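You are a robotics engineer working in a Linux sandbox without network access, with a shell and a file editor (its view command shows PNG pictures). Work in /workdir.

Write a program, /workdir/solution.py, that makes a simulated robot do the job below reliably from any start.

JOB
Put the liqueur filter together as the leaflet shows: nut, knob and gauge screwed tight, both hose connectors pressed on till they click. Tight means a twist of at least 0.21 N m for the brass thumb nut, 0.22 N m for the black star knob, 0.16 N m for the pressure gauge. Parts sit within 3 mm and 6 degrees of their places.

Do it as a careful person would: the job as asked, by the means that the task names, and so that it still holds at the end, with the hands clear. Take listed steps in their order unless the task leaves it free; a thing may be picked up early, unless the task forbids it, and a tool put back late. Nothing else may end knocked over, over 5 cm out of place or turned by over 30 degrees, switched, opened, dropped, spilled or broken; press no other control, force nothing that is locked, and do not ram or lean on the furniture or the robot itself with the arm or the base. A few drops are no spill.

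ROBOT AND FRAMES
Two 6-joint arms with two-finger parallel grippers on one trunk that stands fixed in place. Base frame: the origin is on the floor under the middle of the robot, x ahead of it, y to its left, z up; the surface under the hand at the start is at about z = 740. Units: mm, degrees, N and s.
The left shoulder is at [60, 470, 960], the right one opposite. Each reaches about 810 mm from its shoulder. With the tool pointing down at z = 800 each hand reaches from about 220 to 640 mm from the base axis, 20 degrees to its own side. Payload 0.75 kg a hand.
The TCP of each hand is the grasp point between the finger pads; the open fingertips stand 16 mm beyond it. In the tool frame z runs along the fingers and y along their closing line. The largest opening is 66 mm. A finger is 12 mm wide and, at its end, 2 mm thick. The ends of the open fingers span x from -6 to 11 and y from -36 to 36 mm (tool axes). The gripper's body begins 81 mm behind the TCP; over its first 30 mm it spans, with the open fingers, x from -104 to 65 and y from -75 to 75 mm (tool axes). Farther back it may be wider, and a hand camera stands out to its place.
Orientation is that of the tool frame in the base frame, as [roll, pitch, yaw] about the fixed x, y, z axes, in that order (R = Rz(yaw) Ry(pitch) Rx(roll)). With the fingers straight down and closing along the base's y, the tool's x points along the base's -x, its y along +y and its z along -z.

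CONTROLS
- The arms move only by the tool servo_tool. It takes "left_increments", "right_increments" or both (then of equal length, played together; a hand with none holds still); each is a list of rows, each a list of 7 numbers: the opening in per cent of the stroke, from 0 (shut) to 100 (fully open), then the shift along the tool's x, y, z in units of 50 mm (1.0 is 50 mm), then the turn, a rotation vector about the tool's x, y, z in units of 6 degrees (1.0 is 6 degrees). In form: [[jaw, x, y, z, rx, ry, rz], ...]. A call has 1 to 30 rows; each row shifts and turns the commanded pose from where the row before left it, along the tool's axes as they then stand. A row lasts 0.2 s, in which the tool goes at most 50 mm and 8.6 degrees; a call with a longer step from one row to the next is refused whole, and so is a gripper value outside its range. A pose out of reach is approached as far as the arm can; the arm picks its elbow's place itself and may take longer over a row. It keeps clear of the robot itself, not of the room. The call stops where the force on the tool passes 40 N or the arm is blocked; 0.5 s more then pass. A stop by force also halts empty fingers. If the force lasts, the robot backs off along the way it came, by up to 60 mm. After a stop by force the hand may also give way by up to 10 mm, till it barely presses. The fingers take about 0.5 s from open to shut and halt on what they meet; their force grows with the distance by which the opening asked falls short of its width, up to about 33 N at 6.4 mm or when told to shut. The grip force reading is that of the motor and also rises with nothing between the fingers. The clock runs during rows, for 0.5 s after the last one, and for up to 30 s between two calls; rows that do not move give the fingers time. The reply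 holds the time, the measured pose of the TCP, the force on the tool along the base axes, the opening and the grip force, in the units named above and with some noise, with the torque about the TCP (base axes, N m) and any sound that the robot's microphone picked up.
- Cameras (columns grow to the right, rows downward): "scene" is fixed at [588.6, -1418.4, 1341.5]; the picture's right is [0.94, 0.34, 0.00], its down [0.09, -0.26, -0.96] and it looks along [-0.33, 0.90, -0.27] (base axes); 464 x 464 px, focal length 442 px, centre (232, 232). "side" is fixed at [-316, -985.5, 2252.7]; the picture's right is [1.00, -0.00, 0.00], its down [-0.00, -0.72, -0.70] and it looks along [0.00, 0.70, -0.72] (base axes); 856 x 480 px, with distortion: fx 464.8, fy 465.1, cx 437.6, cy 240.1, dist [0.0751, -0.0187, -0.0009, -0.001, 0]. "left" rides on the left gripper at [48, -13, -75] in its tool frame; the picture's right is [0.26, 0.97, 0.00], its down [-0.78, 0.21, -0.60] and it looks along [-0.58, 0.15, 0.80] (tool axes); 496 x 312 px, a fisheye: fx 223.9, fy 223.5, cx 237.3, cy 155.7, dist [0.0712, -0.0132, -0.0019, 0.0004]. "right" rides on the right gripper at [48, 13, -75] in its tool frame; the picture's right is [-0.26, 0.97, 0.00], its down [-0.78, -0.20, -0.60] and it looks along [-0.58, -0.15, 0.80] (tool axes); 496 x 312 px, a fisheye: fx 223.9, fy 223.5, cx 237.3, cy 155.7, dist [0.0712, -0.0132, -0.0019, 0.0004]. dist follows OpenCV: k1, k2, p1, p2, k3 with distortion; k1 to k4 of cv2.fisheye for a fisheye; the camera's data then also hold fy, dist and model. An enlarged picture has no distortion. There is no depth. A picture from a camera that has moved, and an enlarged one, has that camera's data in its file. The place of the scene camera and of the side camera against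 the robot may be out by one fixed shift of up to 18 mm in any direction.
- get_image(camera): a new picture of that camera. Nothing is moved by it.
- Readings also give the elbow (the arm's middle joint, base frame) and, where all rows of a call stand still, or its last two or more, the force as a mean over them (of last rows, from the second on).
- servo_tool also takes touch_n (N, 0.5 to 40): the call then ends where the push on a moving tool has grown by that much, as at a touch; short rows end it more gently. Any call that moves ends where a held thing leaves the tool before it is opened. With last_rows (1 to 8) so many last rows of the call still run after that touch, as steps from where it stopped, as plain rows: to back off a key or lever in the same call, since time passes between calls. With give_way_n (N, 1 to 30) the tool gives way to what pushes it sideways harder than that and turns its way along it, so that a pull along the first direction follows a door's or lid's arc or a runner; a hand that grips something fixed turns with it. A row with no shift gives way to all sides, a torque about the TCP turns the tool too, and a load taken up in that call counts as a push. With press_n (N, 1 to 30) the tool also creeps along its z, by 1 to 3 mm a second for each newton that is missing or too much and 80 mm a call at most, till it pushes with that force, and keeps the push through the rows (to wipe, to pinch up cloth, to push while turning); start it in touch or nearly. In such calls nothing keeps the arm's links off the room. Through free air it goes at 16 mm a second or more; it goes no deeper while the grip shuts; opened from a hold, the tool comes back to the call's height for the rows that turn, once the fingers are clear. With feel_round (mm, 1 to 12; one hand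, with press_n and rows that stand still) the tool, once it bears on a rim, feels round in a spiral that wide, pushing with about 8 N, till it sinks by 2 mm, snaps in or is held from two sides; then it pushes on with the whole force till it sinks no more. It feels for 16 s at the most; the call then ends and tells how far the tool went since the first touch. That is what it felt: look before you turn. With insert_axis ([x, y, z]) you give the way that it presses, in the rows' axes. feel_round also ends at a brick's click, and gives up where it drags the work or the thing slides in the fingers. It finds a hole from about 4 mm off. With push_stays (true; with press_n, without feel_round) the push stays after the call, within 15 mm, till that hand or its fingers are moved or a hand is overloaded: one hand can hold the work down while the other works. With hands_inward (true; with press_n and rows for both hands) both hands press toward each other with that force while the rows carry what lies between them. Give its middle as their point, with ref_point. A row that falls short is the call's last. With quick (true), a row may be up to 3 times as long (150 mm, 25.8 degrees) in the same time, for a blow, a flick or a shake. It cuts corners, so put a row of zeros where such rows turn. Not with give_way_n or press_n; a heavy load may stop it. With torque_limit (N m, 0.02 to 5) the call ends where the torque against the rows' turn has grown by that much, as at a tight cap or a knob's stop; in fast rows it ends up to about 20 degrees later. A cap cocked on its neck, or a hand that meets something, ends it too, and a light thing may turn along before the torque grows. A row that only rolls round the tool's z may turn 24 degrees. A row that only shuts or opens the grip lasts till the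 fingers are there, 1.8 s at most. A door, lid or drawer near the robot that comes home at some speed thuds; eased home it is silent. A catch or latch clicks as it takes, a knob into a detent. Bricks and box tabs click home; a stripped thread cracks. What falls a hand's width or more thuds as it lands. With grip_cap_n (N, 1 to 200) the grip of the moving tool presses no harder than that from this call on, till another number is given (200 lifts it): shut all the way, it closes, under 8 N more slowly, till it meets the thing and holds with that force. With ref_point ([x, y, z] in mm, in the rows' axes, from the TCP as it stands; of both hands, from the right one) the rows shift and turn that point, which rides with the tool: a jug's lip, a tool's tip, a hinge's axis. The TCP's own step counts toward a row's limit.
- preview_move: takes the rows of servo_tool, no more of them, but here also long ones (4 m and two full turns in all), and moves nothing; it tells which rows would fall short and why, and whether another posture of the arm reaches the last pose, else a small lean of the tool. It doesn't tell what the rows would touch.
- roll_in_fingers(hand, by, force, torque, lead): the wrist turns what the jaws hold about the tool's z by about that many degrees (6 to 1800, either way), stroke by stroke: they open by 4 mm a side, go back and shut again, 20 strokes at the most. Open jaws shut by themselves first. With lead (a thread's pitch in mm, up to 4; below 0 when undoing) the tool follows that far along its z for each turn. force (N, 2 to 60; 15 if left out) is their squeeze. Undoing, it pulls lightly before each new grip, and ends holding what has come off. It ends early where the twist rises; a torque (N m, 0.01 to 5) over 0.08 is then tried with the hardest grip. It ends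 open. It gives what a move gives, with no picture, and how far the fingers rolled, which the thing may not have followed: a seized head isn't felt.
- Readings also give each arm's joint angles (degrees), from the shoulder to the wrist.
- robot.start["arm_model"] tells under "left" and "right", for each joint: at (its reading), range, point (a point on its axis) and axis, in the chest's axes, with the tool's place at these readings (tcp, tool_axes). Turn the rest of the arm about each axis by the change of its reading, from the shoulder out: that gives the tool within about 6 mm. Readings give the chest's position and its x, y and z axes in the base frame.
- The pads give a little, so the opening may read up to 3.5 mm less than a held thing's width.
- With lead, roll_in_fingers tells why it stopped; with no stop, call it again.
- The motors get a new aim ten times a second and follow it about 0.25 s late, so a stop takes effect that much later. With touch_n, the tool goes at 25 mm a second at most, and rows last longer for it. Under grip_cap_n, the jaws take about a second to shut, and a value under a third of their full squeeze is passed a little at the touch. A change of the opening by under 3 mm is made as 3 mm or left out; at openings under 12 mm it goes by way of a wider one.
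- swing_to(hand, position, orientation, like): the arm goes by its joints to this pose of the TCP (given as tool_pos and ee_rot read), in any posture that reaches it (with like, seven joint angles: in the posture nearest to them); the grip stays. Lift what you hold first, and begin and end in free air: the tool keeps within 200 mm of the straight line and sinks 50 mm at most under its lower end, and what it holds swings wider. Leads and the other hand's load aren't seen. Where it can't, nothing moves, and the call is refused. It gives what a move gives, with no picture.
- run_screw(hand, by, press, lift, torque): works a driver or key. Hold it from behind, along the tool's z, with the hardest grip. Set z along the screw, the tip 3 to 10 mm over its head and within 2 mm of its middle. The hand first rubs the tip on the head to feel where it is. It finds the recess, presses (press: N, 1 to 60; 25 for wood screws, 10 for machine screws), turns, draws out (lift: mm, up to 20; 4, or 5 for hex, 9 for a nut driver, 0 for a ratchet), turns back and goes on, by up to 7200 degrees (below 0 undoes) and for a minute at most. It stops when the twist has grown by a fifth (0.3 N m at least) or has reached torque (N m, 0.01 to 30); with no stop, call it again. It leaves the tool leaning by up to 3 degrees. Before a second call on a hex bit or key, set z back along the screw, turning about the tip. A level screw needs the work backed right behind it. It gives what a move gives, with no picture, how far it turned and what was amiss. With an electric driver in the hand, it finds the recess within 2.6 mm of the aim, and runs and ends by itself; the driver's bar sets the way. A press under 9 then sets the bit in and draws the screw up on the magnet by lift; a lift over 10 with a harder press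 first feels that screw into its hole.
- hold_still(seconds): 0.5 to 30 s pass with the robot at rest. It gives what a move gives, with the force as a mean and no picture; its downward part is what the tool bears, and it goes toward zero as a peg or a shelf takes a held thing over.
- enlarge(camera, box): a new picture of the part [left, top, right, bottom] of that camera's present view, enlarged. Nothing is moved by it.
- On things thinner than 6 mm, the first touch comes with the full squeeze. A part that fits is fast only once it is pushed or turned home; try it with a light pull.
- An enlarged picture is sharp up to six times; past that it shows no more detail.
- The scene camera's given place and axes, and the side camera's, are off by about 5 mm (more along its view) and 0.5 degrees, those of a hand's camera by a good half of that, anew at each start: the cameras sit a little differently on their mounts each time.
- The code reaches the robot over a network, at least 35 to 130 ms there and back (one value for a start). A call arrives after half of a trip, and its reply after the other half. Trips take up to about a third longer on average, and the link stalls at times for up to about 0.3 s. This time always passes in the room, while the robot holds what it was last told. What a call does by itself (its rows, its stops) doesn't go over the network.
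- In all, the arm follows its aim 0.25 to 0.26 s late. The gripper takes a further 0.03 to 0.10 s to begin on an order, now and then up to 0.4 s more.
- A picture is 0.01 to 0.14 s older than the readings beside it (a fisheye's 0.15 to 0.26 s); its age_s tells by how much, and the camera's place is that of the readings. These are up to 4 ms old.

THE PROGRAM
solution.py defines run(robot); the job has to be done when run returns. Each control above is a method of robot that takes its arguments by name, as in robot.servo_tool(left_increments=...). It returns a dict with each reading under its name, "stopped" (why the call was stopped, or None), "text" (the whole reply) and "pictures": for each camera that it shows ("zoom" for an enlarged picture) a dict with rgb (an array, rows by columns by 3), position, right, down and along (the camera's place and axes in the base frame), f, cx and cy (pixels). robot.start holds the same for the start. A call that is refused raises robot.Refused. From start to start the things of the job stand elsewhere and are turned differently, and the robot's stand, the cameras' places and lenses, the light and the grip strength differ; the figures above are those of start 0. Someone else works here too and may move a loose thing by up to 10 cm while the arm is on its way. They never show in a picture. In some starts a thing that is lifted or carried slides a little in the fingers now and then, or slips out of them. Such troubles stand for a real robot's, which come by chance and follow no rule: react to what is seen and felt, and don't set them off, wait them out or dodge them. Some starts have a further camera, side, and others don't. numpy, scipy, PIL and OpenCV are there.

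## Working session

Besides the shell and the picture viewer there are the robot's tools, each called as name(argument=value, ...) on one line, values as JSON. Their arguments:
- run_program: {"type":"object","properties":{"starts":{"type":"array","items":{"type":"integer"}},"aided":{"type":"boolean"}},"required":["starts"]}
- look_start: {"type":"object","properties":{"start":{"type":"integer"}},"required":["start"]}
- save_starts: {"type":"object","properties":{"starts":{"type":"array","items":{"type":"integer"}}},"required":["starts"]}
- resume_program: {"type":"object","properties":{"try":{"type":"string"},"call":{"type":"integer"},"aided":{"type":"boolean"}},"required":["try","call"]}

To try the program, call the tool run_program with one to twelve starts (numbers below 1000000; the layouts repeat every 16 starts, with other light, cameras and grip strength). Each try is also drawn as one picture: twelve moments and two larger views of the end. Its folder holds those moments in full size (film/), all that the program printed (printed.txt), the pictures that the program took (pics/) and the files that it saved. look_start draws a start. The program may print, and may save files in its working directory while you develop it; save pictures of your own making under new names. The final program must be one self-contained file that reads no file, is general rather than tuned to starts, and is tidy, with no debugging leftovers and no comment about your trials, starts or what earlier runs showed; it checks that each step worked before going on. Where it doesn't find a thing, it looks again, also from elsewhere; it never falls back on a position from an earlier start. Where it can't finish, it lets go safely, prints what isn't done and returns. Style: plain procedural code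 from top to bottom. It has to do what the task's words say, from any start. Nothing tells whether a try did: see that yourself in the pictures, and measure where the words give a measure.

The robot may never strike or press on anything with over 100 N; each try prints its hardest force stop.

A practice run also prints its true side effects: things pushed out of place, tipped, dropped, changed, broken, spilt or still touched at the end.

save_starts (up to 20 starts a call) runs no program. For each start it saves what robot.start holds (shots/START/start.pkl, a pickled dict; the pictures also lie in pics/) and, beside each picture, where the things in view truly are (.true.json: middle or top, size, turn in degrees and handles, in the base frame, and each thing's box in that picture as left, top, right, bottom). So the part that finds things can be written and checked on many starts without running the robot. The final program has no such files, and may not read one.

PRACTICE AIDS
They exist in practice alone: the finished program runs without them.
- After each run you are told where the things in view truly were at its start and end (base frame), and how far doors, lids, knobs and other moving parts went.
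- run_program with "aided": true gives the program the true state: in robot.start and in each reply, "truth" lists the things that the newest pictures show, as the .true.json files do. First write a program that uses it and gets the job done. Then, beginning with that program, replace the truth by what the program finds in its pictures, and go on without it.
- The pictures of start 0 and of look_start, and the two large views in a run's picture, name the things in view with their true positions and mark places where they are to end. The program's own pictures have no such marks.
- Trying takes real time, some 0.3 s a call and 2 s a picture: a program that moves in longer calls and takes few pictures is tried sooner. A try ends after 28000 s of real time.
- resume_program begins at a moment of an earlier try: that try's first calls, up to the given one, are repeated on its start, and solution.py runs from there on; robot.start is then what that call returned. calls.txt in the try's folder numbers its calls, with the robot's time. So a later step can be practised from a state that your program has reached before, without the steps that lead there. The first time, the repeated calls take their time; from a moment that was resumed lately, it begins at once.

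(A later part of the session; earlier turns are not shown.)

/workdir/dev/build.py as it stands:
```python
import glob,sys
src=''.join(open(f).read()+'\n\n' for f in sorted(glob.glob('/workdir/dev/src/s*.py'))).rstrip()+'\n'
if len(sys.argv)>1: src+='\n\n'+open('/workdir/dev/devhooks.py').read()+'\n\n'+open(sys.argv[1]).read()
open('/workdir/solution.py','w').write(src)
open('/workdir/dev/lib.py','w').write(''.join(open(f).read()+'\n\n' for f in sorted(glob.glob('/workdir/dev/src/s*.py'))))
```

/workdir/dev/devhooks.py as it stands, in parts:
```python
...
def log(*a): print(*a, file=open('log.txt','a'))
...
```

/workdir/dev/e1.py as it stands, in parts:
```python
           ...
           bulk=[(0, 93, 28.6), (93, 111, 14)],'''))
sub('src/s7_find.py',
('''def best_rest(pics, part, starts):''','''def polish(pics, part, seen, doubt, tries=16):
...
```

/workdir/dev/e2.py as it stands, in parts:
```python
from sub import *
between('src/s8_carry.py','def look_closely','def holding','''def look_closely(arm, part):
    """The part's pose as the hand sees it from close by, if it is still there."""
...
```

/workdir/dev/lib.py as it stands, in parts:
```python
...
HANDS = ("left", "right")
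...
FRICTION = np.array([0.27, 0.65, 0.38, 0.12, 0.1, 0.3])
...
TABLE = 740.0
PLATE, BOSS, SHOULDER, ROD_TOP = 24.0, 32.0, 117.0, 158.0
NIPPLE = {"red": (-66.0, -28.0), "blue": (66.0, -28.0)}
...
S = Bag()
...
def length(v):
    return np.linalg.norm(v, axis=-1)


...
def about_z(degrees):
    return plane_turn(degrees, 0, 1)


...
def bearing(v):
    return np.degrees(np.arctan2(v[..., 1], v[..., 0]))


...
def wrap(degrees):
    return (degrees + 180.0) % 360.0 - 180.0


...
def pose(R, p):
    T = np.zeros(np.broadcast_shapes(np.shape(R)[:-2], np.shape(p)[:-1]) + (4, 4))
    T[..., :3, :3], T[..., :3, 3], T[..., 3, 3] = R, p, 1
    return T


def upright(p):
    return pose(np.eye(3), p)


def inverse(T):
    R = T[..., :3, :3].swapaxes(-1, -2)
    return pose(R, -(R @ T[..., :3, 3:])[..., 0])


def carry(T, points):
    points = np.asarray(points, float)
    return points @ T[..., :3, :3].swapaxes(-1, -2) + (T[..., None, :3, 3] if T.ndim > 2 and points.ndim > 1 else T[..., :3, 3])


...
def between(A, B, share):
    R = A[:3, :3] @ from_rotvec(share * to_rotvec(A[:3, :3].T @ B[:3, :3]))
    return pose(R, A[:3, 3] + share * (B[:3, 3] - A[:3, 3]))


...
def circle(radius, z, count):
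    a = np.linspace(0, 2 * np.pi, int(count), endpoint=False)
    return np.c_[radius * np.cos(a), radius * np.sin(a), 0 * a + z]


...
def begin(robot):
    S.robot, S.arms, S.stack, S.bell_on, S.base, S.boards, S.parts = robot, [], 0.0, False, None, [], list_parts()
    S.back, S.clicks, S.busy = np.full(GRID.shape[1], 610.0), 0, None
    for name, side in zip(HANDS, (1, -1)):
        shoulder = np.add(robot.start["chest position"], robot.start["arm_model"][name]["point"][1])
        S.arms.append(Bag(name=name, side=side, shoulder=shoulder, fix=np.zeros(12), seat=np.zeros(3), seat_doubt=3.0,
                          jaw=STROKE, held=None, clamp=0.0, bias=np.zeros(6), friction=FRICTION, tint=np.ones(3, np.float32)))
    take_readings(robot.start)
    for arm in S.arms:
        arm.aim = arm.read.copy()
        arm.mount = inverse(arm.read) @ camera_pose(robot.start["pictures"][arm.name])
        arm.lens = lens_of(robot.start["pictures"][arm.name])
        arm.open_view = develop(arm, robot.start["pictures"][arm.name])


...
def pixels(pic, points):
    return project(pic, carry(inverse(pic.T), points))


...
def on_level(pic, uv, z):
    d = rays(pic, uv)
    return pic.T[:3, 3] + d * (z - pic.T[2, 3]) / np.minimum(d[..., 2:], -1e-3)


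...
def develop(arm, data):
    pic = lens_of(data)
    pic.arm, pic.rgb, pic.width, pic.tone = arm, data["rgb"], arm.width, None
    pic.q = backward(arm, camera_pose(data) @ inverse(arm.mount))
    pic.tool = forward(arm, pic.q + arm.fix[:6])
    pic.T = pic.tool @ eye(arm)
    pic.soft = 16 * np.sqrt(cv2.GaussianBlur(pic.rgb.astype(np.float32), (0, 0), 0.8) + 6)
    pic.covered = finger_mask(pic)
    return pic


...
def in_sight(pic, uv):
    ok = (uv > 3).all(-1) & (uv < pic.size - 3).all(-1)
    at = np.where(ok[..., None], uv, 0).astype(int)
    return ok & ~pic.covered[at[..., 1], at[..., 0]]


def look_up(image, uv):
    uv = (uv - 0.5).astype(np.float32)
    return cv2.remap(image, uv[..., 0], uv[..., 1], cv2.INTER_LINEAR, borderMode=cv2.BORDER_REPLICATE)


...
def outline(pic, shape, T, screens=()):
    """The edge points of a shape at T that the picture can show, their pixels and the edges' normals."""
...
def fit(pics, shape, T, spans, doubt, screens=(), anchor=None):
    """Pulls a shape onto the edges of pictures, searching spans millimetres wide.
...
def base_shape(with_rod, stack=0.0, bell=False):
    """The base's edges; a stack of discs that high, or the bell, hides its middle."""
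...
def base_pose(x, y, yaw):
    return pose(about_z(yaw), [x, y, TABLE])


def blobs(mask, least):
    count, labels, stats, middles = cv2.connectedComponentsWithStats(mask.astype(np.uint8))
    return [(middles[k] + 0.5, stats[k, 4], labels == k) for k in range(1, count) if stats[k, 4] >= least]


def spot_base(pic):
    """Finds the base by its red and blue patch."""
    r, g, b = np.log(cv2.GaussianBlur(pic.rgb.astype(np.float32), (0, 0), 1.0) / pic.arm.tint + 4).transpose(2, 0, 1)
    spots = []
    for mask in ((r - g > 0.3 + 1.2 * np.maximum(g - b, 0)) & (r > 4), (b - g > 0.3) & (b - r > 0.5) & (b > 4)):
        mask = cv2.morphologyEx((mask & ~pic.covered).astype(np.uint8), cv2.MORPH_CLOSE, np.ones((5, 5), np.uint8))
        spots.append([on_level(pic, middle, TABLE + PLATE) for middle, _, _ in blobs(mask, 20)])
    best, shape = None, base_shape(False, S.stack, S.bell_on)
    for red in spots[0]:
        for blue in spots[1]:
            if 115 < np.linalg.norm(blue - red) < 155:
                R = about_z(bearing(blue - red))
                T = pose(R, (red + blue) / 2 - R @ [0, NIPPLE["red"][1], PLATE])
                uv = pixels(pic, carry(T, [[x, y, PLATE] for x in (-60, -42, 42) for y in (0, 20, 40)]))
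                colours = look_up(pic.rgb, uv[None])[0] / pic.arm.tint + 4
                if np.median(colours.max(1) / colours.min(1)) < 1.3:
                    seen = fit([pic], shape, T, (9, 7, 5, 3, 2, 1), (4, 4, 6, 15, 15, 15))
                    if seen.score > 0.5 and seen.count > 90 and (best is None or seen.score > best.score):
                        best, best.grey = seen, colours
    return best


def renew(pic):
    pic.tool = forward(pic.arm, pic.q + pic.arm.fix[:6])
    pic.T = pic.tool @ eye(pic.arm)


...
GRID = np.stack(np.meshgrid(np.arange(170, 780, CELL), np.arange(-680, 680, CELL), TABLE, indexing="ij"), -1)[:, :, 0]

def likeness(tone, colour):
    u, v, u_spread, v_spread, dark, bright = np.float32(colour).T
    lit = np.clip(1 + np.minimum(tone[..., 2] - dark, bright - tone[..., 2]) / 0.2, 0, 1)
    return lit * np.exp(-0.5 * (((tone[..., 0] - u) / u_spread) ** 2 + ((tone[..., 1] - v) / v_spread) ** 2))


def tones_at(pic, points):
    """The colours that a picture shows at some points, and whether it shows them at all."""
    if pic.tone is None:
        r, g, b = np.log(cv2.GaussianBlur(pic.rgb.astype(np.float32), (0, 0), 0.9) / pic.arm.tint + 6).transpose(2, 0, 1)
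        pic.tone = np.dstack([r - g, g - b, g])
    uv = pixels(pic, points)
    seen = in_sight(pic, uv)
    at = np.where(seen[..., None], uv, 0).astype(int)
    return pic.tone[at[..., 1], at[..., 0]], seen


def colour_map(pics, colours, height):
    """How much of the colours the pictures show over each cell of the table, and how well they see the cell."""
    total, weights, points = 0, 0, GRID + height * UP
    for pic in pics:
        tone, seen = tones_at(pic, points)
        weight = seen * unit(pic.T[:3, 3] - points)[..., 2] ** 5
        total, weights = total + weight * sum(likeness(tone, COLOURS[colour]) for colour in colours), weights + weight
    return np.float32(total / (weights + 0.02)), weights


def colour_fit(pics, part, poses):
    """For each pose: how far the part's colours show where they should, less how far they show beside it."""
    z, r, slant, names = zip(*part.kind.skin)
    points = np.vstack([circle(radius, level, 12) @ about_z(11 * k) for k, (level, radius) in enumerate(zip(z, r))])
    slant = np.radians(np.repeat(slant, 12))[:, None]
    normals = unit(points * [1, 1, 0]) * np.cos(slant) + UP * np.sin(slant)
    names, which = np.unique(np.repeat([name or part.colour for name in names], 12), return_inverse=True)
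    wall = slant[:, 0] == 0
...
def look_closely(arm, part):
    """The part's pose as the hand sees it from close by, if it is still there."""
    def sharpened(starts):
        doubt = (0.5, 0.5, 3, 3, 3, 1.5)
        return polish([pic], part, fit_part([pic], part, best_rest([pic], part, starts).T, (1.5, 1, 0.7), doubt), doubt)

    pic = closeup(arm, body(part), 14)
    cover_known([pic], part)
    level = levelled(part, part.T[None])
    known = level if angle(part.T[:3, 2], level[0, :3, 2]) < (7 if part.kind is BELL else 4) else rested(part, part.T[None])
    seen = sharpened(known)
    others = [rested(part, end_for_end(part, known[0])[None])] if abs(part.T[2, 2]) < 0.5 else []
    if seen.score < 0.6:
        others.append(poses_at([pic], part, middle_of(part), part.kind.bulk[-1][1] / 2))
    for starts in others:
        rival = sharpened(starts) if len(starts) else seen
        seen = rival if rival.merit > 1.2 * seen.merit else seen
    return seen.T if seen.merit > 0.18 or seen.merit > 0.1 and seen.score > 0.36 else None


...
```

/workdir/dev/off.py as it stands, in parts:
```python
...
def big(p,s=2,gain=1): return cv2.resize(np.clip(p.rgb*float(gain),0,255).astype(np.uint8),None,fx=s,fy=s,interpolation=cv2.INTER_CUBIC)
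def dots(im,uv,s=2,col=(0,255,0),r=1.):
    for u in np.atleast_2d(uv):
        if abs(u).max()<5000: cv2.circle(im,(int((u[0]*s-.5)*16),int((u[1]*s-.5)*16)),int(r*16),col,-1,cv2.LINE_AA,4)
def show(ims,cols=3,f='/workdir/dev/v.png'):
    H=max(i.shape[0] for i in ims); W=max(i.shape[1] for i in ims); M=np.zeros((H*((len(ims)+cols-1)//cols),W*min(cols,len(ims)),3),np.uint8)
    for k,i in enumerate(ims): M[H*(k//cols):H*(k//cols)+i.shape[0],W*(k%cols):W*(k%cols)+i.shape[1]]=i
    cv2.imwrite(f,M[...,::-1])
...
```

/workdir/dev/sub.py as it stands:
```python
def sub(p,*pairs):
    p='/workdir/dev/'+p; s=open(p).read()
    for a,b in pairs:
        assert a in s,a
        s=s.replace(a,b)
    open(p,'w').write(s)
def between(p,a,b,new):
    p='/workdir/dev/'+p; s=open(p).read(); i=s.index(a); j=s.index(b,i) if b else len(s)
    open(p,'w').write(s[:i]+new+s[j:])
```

```bash
cd /workdir/dev && cp lib.py lib_old.py && cat > e_tmp.py <<'EOF'
from sub import *
between('src/s4_base.py','def blobs(','def renew(','''def spot_base(pic):
    """Finds the base by its red patch and by how its grey plate lies round that; glare may bleach all the rest."""
    u, v, light = np.moveaxis(tones(pic)[..., :3], 2, 0)
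    red = (u > 0.3 + 1.2 * np.maximum(v, 0)) & (u + light > 4) & ~pic.covered
    _, _, stats, middles = cv2.connectedComponentsWithStats(cv2.morphologyEx(np.uint8(red), cv2.MORPH_CLOSE, np.ones((5, 5), np.uint8)))
    plate = [[x, y, PLATE] for x in (-75, -42, 0, 42, 75) for y in (-45, 0, 45) if (x or y) and (abs(x) < 70 or y >= 0)]
    beside = [[x, y, PLATE] for x in (-110, -55, 0, 55, 110) for y in (-78, 0, 78) if y or abs(x) > 90]
    best, shape = None, base_shape(False, S.stack, S.bell_on)
    for middle in middles[1:][stats[1:, 4] >= 20] + 0.5:
        poses = pose(about_z(np.arange(0, 360, 4)), on_level(pic, middle, TABLE + PLATE)) @ inverse(upright([*NIPPLE["red"], PLATE]))
        tone, shown = tones_at(pic, carry(poses, plate + beside))
        sides = np.r_[np.ones(len(plate)), -np.ones(len(beside))]
        match = (shown * np.clip((0.14 - tone[..., 1]) / 0.06, -1, 1) * sides).mean(1)
        match = (2 * match + np.roll(match, 1) + np.roll(match, -1)) / 4
        for T in poses[np.argsort(-match)[[0, 2, 3]]] if match.max() > 0.35 else ():
            seen = fit([pic], shape, T, (9, 7, 5, 3, 2, 1), (4, 4, 6, 15, 15, 15))
            if seen.score > 0.45 and seen.count > 90 and (best is None or seen.score > best.score):
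                best, best.grey = seen, look_up(pic.rgb, pixels(pic, carry(seen.T, plate))[None])[0] / pic.arm.tint + 4
    return best


''')
between('src/s7_find.py','def likeness(','def colour_map(','''def likeness(tone, colour):
    """From 0 to 1. A channel that is burnt out may truly be somewhat brighter than it shows."""
    u, v, u_spread, v_spread, dark, bright = np.float32(colour).T
    tone_u, tone_v, light, red, green, blue = np.moveaxis(tone, -1, 0)
    off_u, off_v = u - np.clip(u, tone_u - green, tone_u + red), v - np.clip(v, tone_v - blue, tone_v + green)
    lit = np.clip(1 + np.minimum(light - dark, bright - light) / 0.2, 0, 1)
    return lit * np.exp(-0.5 * ((off_u / u_spread) ** 2 + (off_v / v_spread) ** 2))


def tones(pic):
    if pic.tone is None:
        soft = cv2.GaussianBlur(pic.rgb.astype(np.float32), (0, 0), 0.9)
        r, g, b = np.log(soft / pic.arm.tint + 6).transpose(2, 0, 1)
        pic.tone = np.dstack([r - g, g - b, g, 0.12 * np.clip((soft / min(pic.arm.gain, 1) - 244) / 8, 0, 1)])
    return pic.tone


def tones_at(pic, points):
    """The colours that a picture shows at some points, and whether it shows them at all."""
    uv = pixels(pic, points)
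    seen = in_sight(pic, uv)
    at = np.where(seen[..., None], uv, 0).astype(int)
    return tones(pic)[at[..., 1], at[..., 0]], seen


def even_out(arm, data):
    """Sets the gain that brings an unusually dark or bright camera to a middling brightness of the table top."""
    tone, seen = tones_at(develop(arm, data), GRID[20:100:2, 40:300:2])
    if seen.any():
        level = float(np.exp(np.median(tone[seen, 2])))
        arm.gain = (min(max(level, 140), 180) - 6) / max(level - 6, 25)


''')
sub('src/s3_vision.py',('arm, data["rgb"], arm.width, None','arm, cv2.convertScaleAbs(data["rgb"], alpha=arm.gain), arm.width, None'))
sub('src/s1_core.py',('friction=FRICTION, tint=np.ones(3, np.float32)))','friction=FRICTION, gain=1.0, tint=np.ones(3, np.float32)))'),
 ('''        arm.open_view = develop''','''        even_out(arm, robot.start["pictures"][arm.name])
        arm.open_view = develop'''))
sub('src/s8_carry.py',('''        seen = rival if rival.merit > 1.2 * seen.merit else seen
    return seen.T if seen.merit > 0.18 or seen.merit > 0.1 and seen.score > 0.36 else None
''','''        seen = rival if rival.merit > 1.2 * seen.merit and rival.score > 0.9 * seen.score else seen
    sure = seen.merit > 0.18 or seen.merit > 0.1 and seen.score > 0.36 or seen.edges > 0.45 and not part.kind.two_sided
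    return seen.T if sure else None
'''))
EOF
python3 e_tmp.py && python3 build.py && cat >> off.py <<'EOF'
_ls,_lv,_lo=load_state,load_sv,load_o
def _fill():
    for a in S.arms:
        vars(a).setdefault('gain',1.0); vars(a).setdefault('friction',FRICTION)
        if getattr(a,'open_view',None) is not None: a.open_view.tone=None
def load_state(p): _ls(p); _fill()
def load_sv(p): D=_lv(p); _fill(); return D
def load_o(f): r=_lo(f); _fill(); return r
EOF
cat > k3.py <<'EOF'
from off import *
import lib_old,glob,time
class R: pass
tot=np.zeros(4,int)
for run in sorted(glob.glob('/workdir/runs/0[23][09]_start*')):
    if '020_' in run: continue
    run=run.split('/')[-1]
    r=R(); r.start=pickle.load(open('/workdir/shots/63/start.pkl','rb'))
    for h in HANDS: r.start['pictures'][h]=dict(pic_of2(run,h))  if 0 else r.start['pictures'][h]
    begin(r); lib_old.begin(r)
    if glob.glob(f'/workdir/runs/{run}/state_0.pkl'):
        load_state(run+'/state_0.pkl'); true=S.base
        for a in S.arms: a.fix=np.zeros(12); a.tint=np.ones(3,np.float32); a.width=66.
    else: true=base_pose(348,-27,177)
    S.stack=0; S.bell_on=False; out=''
    fs=sorted([f for f in glob.glob(f'/workdir/runs/{run}/pics/*.png') if f.endswith(('left.png','right.png')) and int(f.split('/')[-1].split('_')[0])<72],key=lambda f:int(f.split('/')[-1].split('_')[0]))
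    for f in fs:
        d=json.load(open(f[:-4]+'.json')); d['rgb']=np.array(Image.open(f).convert('RGB')); a=S.arms[f.endswith('right.png')]
        p=develop(a,d); new=spot_base(p); old=lib_old.spot_base(p)
        bad=new is not None and (length(new.T[:2,3]-true[:2,3])>45 or abs(wrap(bearing(new.T[:,0])-bearing(true[:,0])))>14)
        tot+=[old is not None,new is not None,old is not None and new is None,bad]
        out+=(' BAD' if bad else '')+(' .' if old is None and new is None else ' =' if old and new and abs(old.score-new.score)<.06 else f' {old and round(old.score*100)}>{new and round(new.score*100)}')
    print(run,out)
print(tot)
EOF
python3 k3.py
```

```text
029_start49  None>74 = = = = = = = = = = = = = = = = = =
029_start50  . None>73 = 53>67 None>79 = = = = = = None>73 = = = = = = =
029_start51  None>74 = = = = = = = = = = = = = = = = = =
029_start52  = = = = 63>None = = = = = = = 73>47 = = = = 58>None =
029_start53  = . = 82>52 = = = = = = = 70>None = . 66>55 = = = =
029_start54  None>82 None>78 = = = = = = = = = = 71>None = = = = 69>None =
029_start56  60>75 66>None = 77>51 = 71>None = 72>47 = = = = None>69 = = = = = =
029_start57  = 70>46 = None>73 66>58 = = = = = None>73 = = = = = = = =
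029_start58  . . = 75>45 . . = = 66>None = = 68>45 = = = = 68>None . =
029_start59  . None>50 = = 67>61 = = = = 69>None = 76>None = . . = = 72>None 51>None
029_start61  . . = = = = 68>None = = = = = = = = = = = =
029_start62  . . = = = 70>54 67>49 = = = = = None>67 = 69>45 = = 72>60 68>49
030_start50  . None>73 = = None>78 = = = = = = None>74 = = = = = = =
030_start54  None>82 None>78 = = = = = = = = = = 69>46 = = = = 72>None =
030_start55  = 73>58 = = = 67>47 66>None = = = = = 75>52 = = = = = =
030_start58  . . = 77>None . . = = 68>45 = = 69>46 = 69>None = = 64>None . =
030_start59  . None>50 = = = = = = 69>None = = 77>None 75>62 = None>47 78>None = 74>None 53>None
030_start60  . . = = = = = = = = None>70 = = = = = 70>None = =
030_start62  . . = 72>None = 72>56 71>51 = = = = = None>66 = 68>47 = = 72>61 71>52
030_start63  = . None>72 None>47 None>74 None>63 None>51 None>73 None>61 None>48 None>75 None>58 None>55 None>69 None>60 None>50 None>72 None>53 None>56 None>70
[315 328  26   0]
```

```bash
cd /workdir/dev && cat > e_tmp.py <<'EOF'
from sub import *
between('src/s4_base.py','    best, shape = None, base_shape(False, S.stack, S.bell_on)\n    for middle','def renew(','''    best, shape = None, base_shape(False, S.stack, S.bell_on)
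    for middle in middles[1:][stats[1:, 4] >= 20] + 0.5:
        poses = pose(about_z(np.arange(0, 360, 2)), on_level(pic, middle, TABLE + PLATE)) @ inverse(upright([*NIPPLE["red"], PLATE]))
        tone, shown = tones_at(pic, carry(poses, plate + beside))
        match = (shown * np.clip((0.14 - tone[..., 1]) / 0.06, -1, 1) * np.repeat([1, -1], [len(plate), len(beside)])).mean(1)
        tone, shown = tones_at(pic, carry(poses, circle(10, PLATE, 12) + [*NIPPLE["blue"], 0]))
        match += 0.3 * (shown * np.clip(-tone[..., 1] / 0.3, 0, 1)).mean(1)
        for step in (0, -3, 3, -6, 6) if match.max() > 0.35 else ():
            seen = fit([pic], shape, poses[(match.argmax() + step) % len(poses)], (12, 9, 7, 5, 3, 2, 1), (4, 4, 8, 15, 15, 15))
            if seen.score > 0.5 and seen.count > 90 and (best is None or seen.score > best.score):
                best, best.grey = seen, look_up(pic.rgb, pixels(pic, carry(seen.T, plate))[None])[0] / pic.arm.tint + 4
    return best


''')
EOF
python3 e_tmp.py && python3 build.py && time python3 k3.py
```

```text
029_start49  None>74 = = = = = = = = = = = = = = = = = =
029_start50  . None>73 = 53>67 None>79 = = = = = = None>74 = = = = = = =
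029_start51  None>74 = = = = = = = = = = = = = = = = = =
029_start52  = = = = = = = = = = = = = = = = = 58>None =
029_start53  = None>64 = = = = = = = = = = = . = = = = =
029_start54  None>82 None>78 = = = = = = = = = = 71>None = = = = 69>None =
029_start56  60>77 = = = = 71>None = = = = = = None>68 = = = = = =
029_start57  = = = None>72 = = = = = = None>72 = = = = = = = =
029_start58  . . = = . . = = 66>None = = = = = = = = . =
029_start59  . None>50 = = = = = = = = = 76>69 = . . = = 72>55 51>None
029_start61  . . = = = = = = = = = = = = = = = = =
029_start62  . . = = = = = = = = = = None>67 = 69>None = = = =
030_start50  . None>73 = = None>78 = = = = = = None>74 = = = = = = =
030_start54  None>82 None>78 = = = = = = = = = = 69>None = = = = 72>None =
030_start55  = = = = = = = = = = = = = = = = = = =
030_start58  . . = = . . = = 68>None = = = = = = = = . =
030_start59  . None>50 = = = = = = = = = 77>None 75>62 = . = = 74>56 =
030_start60  . . = = = = = = = = None>70 = = = = = = = =
030_start62  . . = = = = = = = = = = None>68 = 68>None = = = =
030_start63  = . None>73 . None>74 None>63 None>51 None>73 None>61 . None>75 None>58 None>55 None>69 None>60 None>50 None>71 None>53 None>55 None>75
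[315 340  12   0]
real	0m44.341s
user	0m43.569s
sys	0m0.876s
```

```bash
cd /workdir/dev && cat > k4.py <<'EOF'
from off import *
import lib_old,glob
class R: pass
ims=[]
for run,k in (('029_start52',17),('029_start54',12),('029_start54',17),('029_start56',5),('029_start58',8),('030_start62',14),('030_start63',3),('030_start63',9),('029_start58',4)):
    r=R(); r.start=pickle.load(open('/workdir/shots/63/start.pkl','rb')); begin(r); lib_old.begin(r)
    if '63' not in run:
        load_state(run+'/state_0.pkl')
        for a in S.arms: a.fix=np.zeros(12); a.tint=np.ones(3,np.float32); a.width=66.
    S.stack=0; S.bell_on=False
    fs=sorted([f for f in glob.glob(f'/workdir/runs/{run}/pics/*.png') if f.endswith(('left.png','right.png'))],key=lambda f:int(f.split('/')[-1].split('_')[0]))
    f=fs[k]; d=json.load(open(f[:-4]+'.json')); d['rgb']=np.array(Image.open(f).convert('RGB')); a=S.arms[f.endswith('right.png')]
    p=develop(a,d); tried=[]; f0=lib.fit
    def ff(pics,shape,T,*a): r=f0(pics,shape,T,*a); tried.append((T,r)); return r
    lib.fit=ff; spot_base(p); lib.fit=f0
    im=big(p,1)
    if tried:
        dots(im,outline(p,base_shape(False),tried[0][0])[1],1,(255,0,255),.7); b=max(tried,key=lambda t:t[1].score)[1]; dots(im,outline(p,base_shape(False),b.T)[1],1,(0,255,0),.7)
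    print(run,k,[(round(t[1].score,2),t[1].count) for t in tried]); ims.append(im)
show(ims)
EOF
python3 k4.py
```

```text
029_start52 17 [(0.36, 295), (0.24, 295), (0.29, 283), (0.26, 300), (0.23, 277)]
029_start54 12 [(0.41, 279), (0.34, 285), (0.38, 284), (0.22, 285), (0.24, 283), (0.23, 273), (0.26, 273), (0.27, 273), (0.23, 259), (0.24, 274)]
029_start54 17 [(0.48, 309), (0.43, 310), (0.31, 306), (0.3, 310), (0.17, 304)]
029_start56 5 [(0.38, 303), (0.27, 286), (0.46, 277), (0.23, 301), (0.3, 270), (0.25, 301), (0.2, 302), (0.23, 301), (0.24, 302), (0.22, 301)]
029_start58 8 [(0.36, 294), (0.3, 280), (0.31, 304), (0.18, 266), (0.21, 302)]
030_start62 14 [(0.32, 238), (0.27, 268), (0.31, 221), (0.31, 273), (0.4, 203), (0.39, 301), (0.28, 300), (0.43, 303), (0.31, 306), (0.35, 299)]
030_start63 3 [(0.47, 316), (0.47, 316), (0.29, 316), (0.24, 312), (0.26, 316), (0.29, 305), (0.29, 307), (0.27, 309), (0.36, 311), (0.26, 310)]
030_start63 9 [(0.48, 316), (0.48, 316), (0.29, 316), (0.24, 313), (0.25, 316), (0.29, 308), (0.28, 306), (0.31, 309), (0.25, 308), (0.25, 311)]
029_start58 4 [(0.4, 309), (0.25, 309), (0.33, 306), (0.22, 308), (0.26, 298)]
```

View /workdir/dev/v.png

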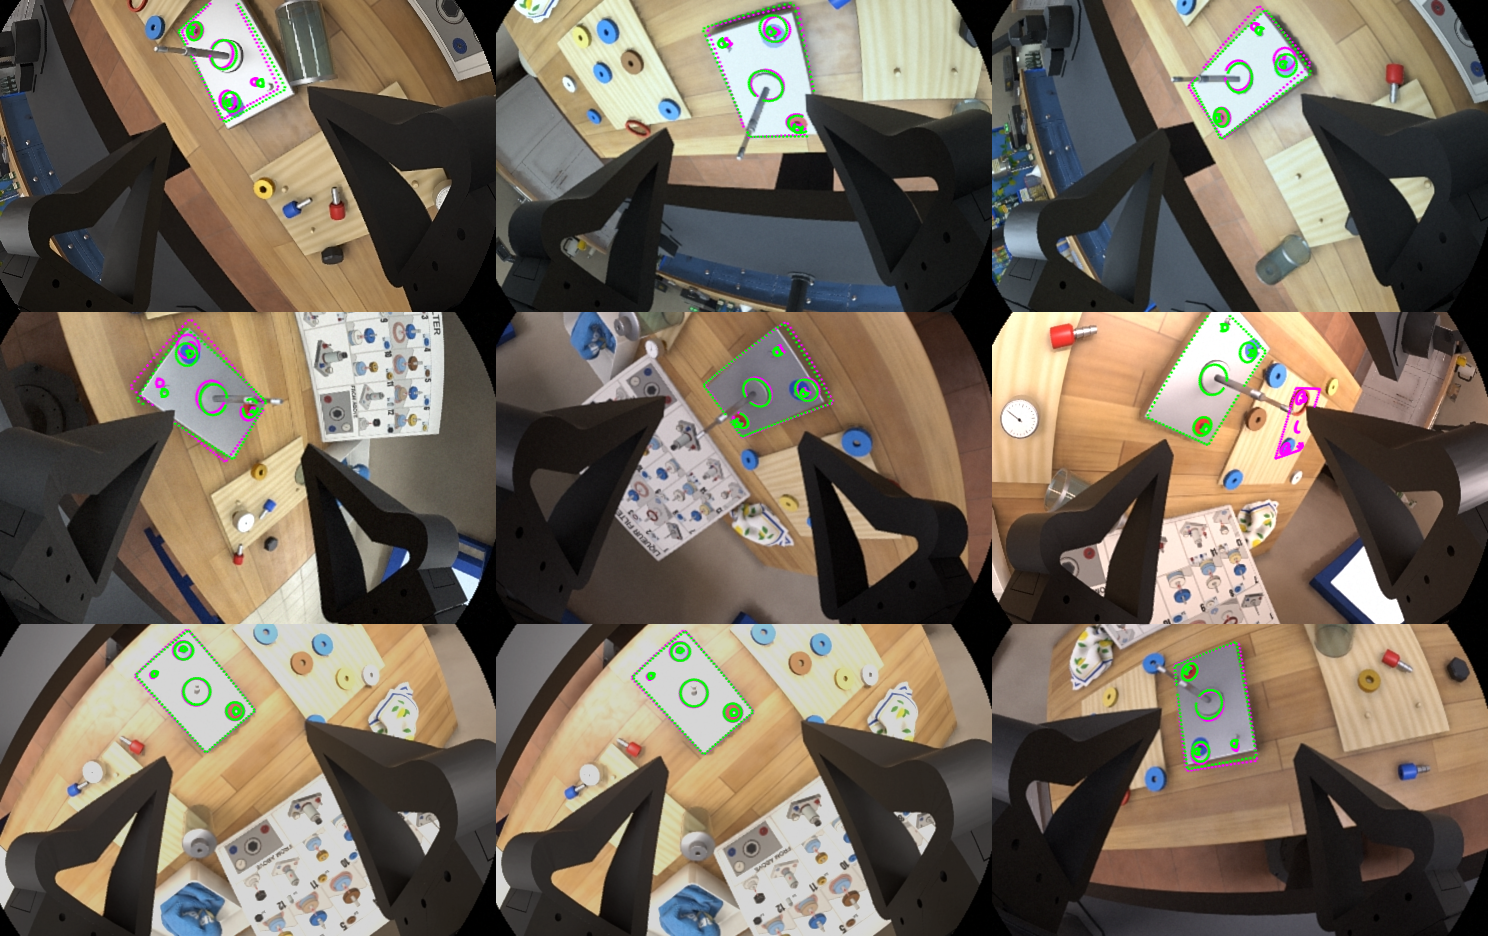

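```bash
cd /workdir/dev && cat > e_tmp.py <<'EOF'
from sub import *
between('src/s4_base.py','    best, shape = None, base_shape(False, S.stack, S.bell_on)\n    for middle','def renew(','''    best, shape, patch = None, base_shape(False, S.stack, S.bell_on), upright([*NIPPLE["red"], PLATE])
    for middle in middles[1:][stats[1:, 4] >= 20] + 0.5:
        for lift in range(-27, 28, 9):
            poses = pose(about_z(np.arange(0, 360, 2)), on_level(pic, middle, TABLE + PLATE + lift)) @ inverse(patch)
            tone, shown = tones_at(pic, carry(poses, plate + beside))
            match = (shown * np.clip((0.14 - tone[..., 1]) / 0.06, -1, 1) * np.repeat([1, -1], [len(plate), len(beside)])).mean(1)
            tone, shown = tones_at(pic, carry(poses, circle(10, PLATE, 12) + [*NIPPLE["blue"], 0]))
            match += 0.3 * (shown * np.clip(-tone[..., 1] / 0.3, 0, 1)).mean(1)
            for T in poses[np.argsort(-match)[[0, 3]]] if match.max() > 0.35 else ():
                seen = fit([pic], shape, T, (9, 7, 5, 3, 2, 1), (4, 4, 6, 15, 15, 15))
                if seen.score > 0.46 and seen.count > 90 and (best is None or seen.score > best.score):
                    best, best.grey = seen, look_up(pic.rgb, pixels(pic, carry(seen.T, plate))[None])[0] / pic.arm.tint + 4
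    return best


''')
EOF
python3 e_tmp.py && python3 build.py && time python3 k3.py
```

```text
029_start49  None>75 = = = = = = = = = = = = = = = = = =
029_start50  None>47 None>74 = 53>67 None>79 = = = = = = None>74 = = = = = = =
029_start51  None>74 = = = = = = = = = = = = = = = = = =
029_start52  = = = = = = = = = = = = = = = = = 58>77 =
029_start53  = None>66 = = = = = = = = = = = None>64 = = = = =
029_start54  None>82 None>78 = = = = = = = = = = = = = = = = =
029_start56  60>76 = = = = = = = = = = = None>69 = = = = = =
029_start57  = = = None>72 = = = = = = None>73 = = = = = = = =
029_start58  . . = = None>70 . = = = = = = = = = = = . =
029_start59  . None>66 = = = = = = = = = = = None>73 None>74 = = = 51>68
029_start61  . . = = = = = = = = = = = = = = = = =
029_start62  . . = = = = = = = = = = None>67 = = = = = =
030_start50  None>47 None>74 = = None>78 = = = = = = None>74 = = = = = = =
030_start54  None>82 None>78 = = = = = = = = = = = = = = = = =
030_start55  = = = = = = = = = = = = = = = = = = =
030_start58  . . = = None>69 . = = = = = = = = = = = . =
030_start59  . None>66 = = = = = = = = = = = = None>76 = = = 53>69
030_start60  . . = = = = = = = = None>70 = = = = = = = =
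030_start62  . . = = = = = = = = = = None>68 = = = = = =
030_start63  = . None>73 None>48 None>74 None>64 None>51 None>73 None>61 None>49 None>76 None>58 None>55 None>69 None>60 None>51 None>72 None>54 None>55 None>70
[315 362   0   0]
real	1m28.384s
user	1m27.300s
sys	0m1.041s
```

```bash
cd /workdir; ls dev dev/src; wc -l solution.py dev/src/*
```

```text
dev:
__pycache__
a1.py
a10.py
a11.py
a2.py
a3.py
a4.py
a5.py
a6.py
a7.py
a8.py
a9.py
b1.py
b2.py
b3.py
b4.py
b5.py
b6.py
b7.py
b8.py
bell_pics.pkl
build.py
c1.py
c10.py
c11.py
c12.py
c2.py
c3.py
c4.py
c5.py
c6.py
c7.py
c8.py
c9.py
cam0.py
d1.py
d2.py
d3.py
d4.py
devhooks.py
dims.py
e1.py
e2.py
e3.py
e4.py
e5.py
e_tmp.py
errs.pkl
ex.py
f1.py
f2.py
f3.py
fails.py
fit0.py
g.pkl
g1.py
g2.py
g3.py
g4.py
h1.py
h10.py
h11.py
h12.py
h2.py
h3.py
h4.py
h5.py
h6.py
h7.py
h8.py
h9.py
i1.py
i2.py
i3.py
i4.py
i5.py
i6.py
j1.py
j2.py
j3.py
k1.py
k2.py
k3.py
k4.py
kin0.py
lg.sh
lib.py
lib_old.py
look.pkl
look2.pkl
m_left.png
m_right.png
mk.sh
mont.py
off.py
pin.pkl
plot.py
seats.pkl
src
src_029b
sub.py
summ.py
sv
t_a.py
t_cal.py
t_common.py
t_e1.py
t_e2.py
t_e3.py
t_e4.py
t_e5.py
t_e6.py
t_f.py
t_fric.py
t_full.py
t_g.py
t_h.py
t_i.py
t_res.py
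t_short.py
t_sv.py
v.png
va.png
vb.png
views.pkl
views2.pkl
world.py

dev/src:
s1_core.py
s2_motion.py
s3_vision.py
s4_base.py
s5_parts.py
s6_plan.py
s7_find.py
s8_carry.py
s9_fit.py
  2143 solution.py
   230 dev/src/s1_core.py
   159 dev/src/s2_motion.py
   223 dev/src/s3_vision.py
   196 dev/src/s4_base.py
    75 dev/src/s5_parts.py
   304 dev/src/s6_plan.py
   322 dev/src/s7_find.py
   258 dev/src/s8_carry.py
   360 dev/src/s9_fit.py
  4270 total
```

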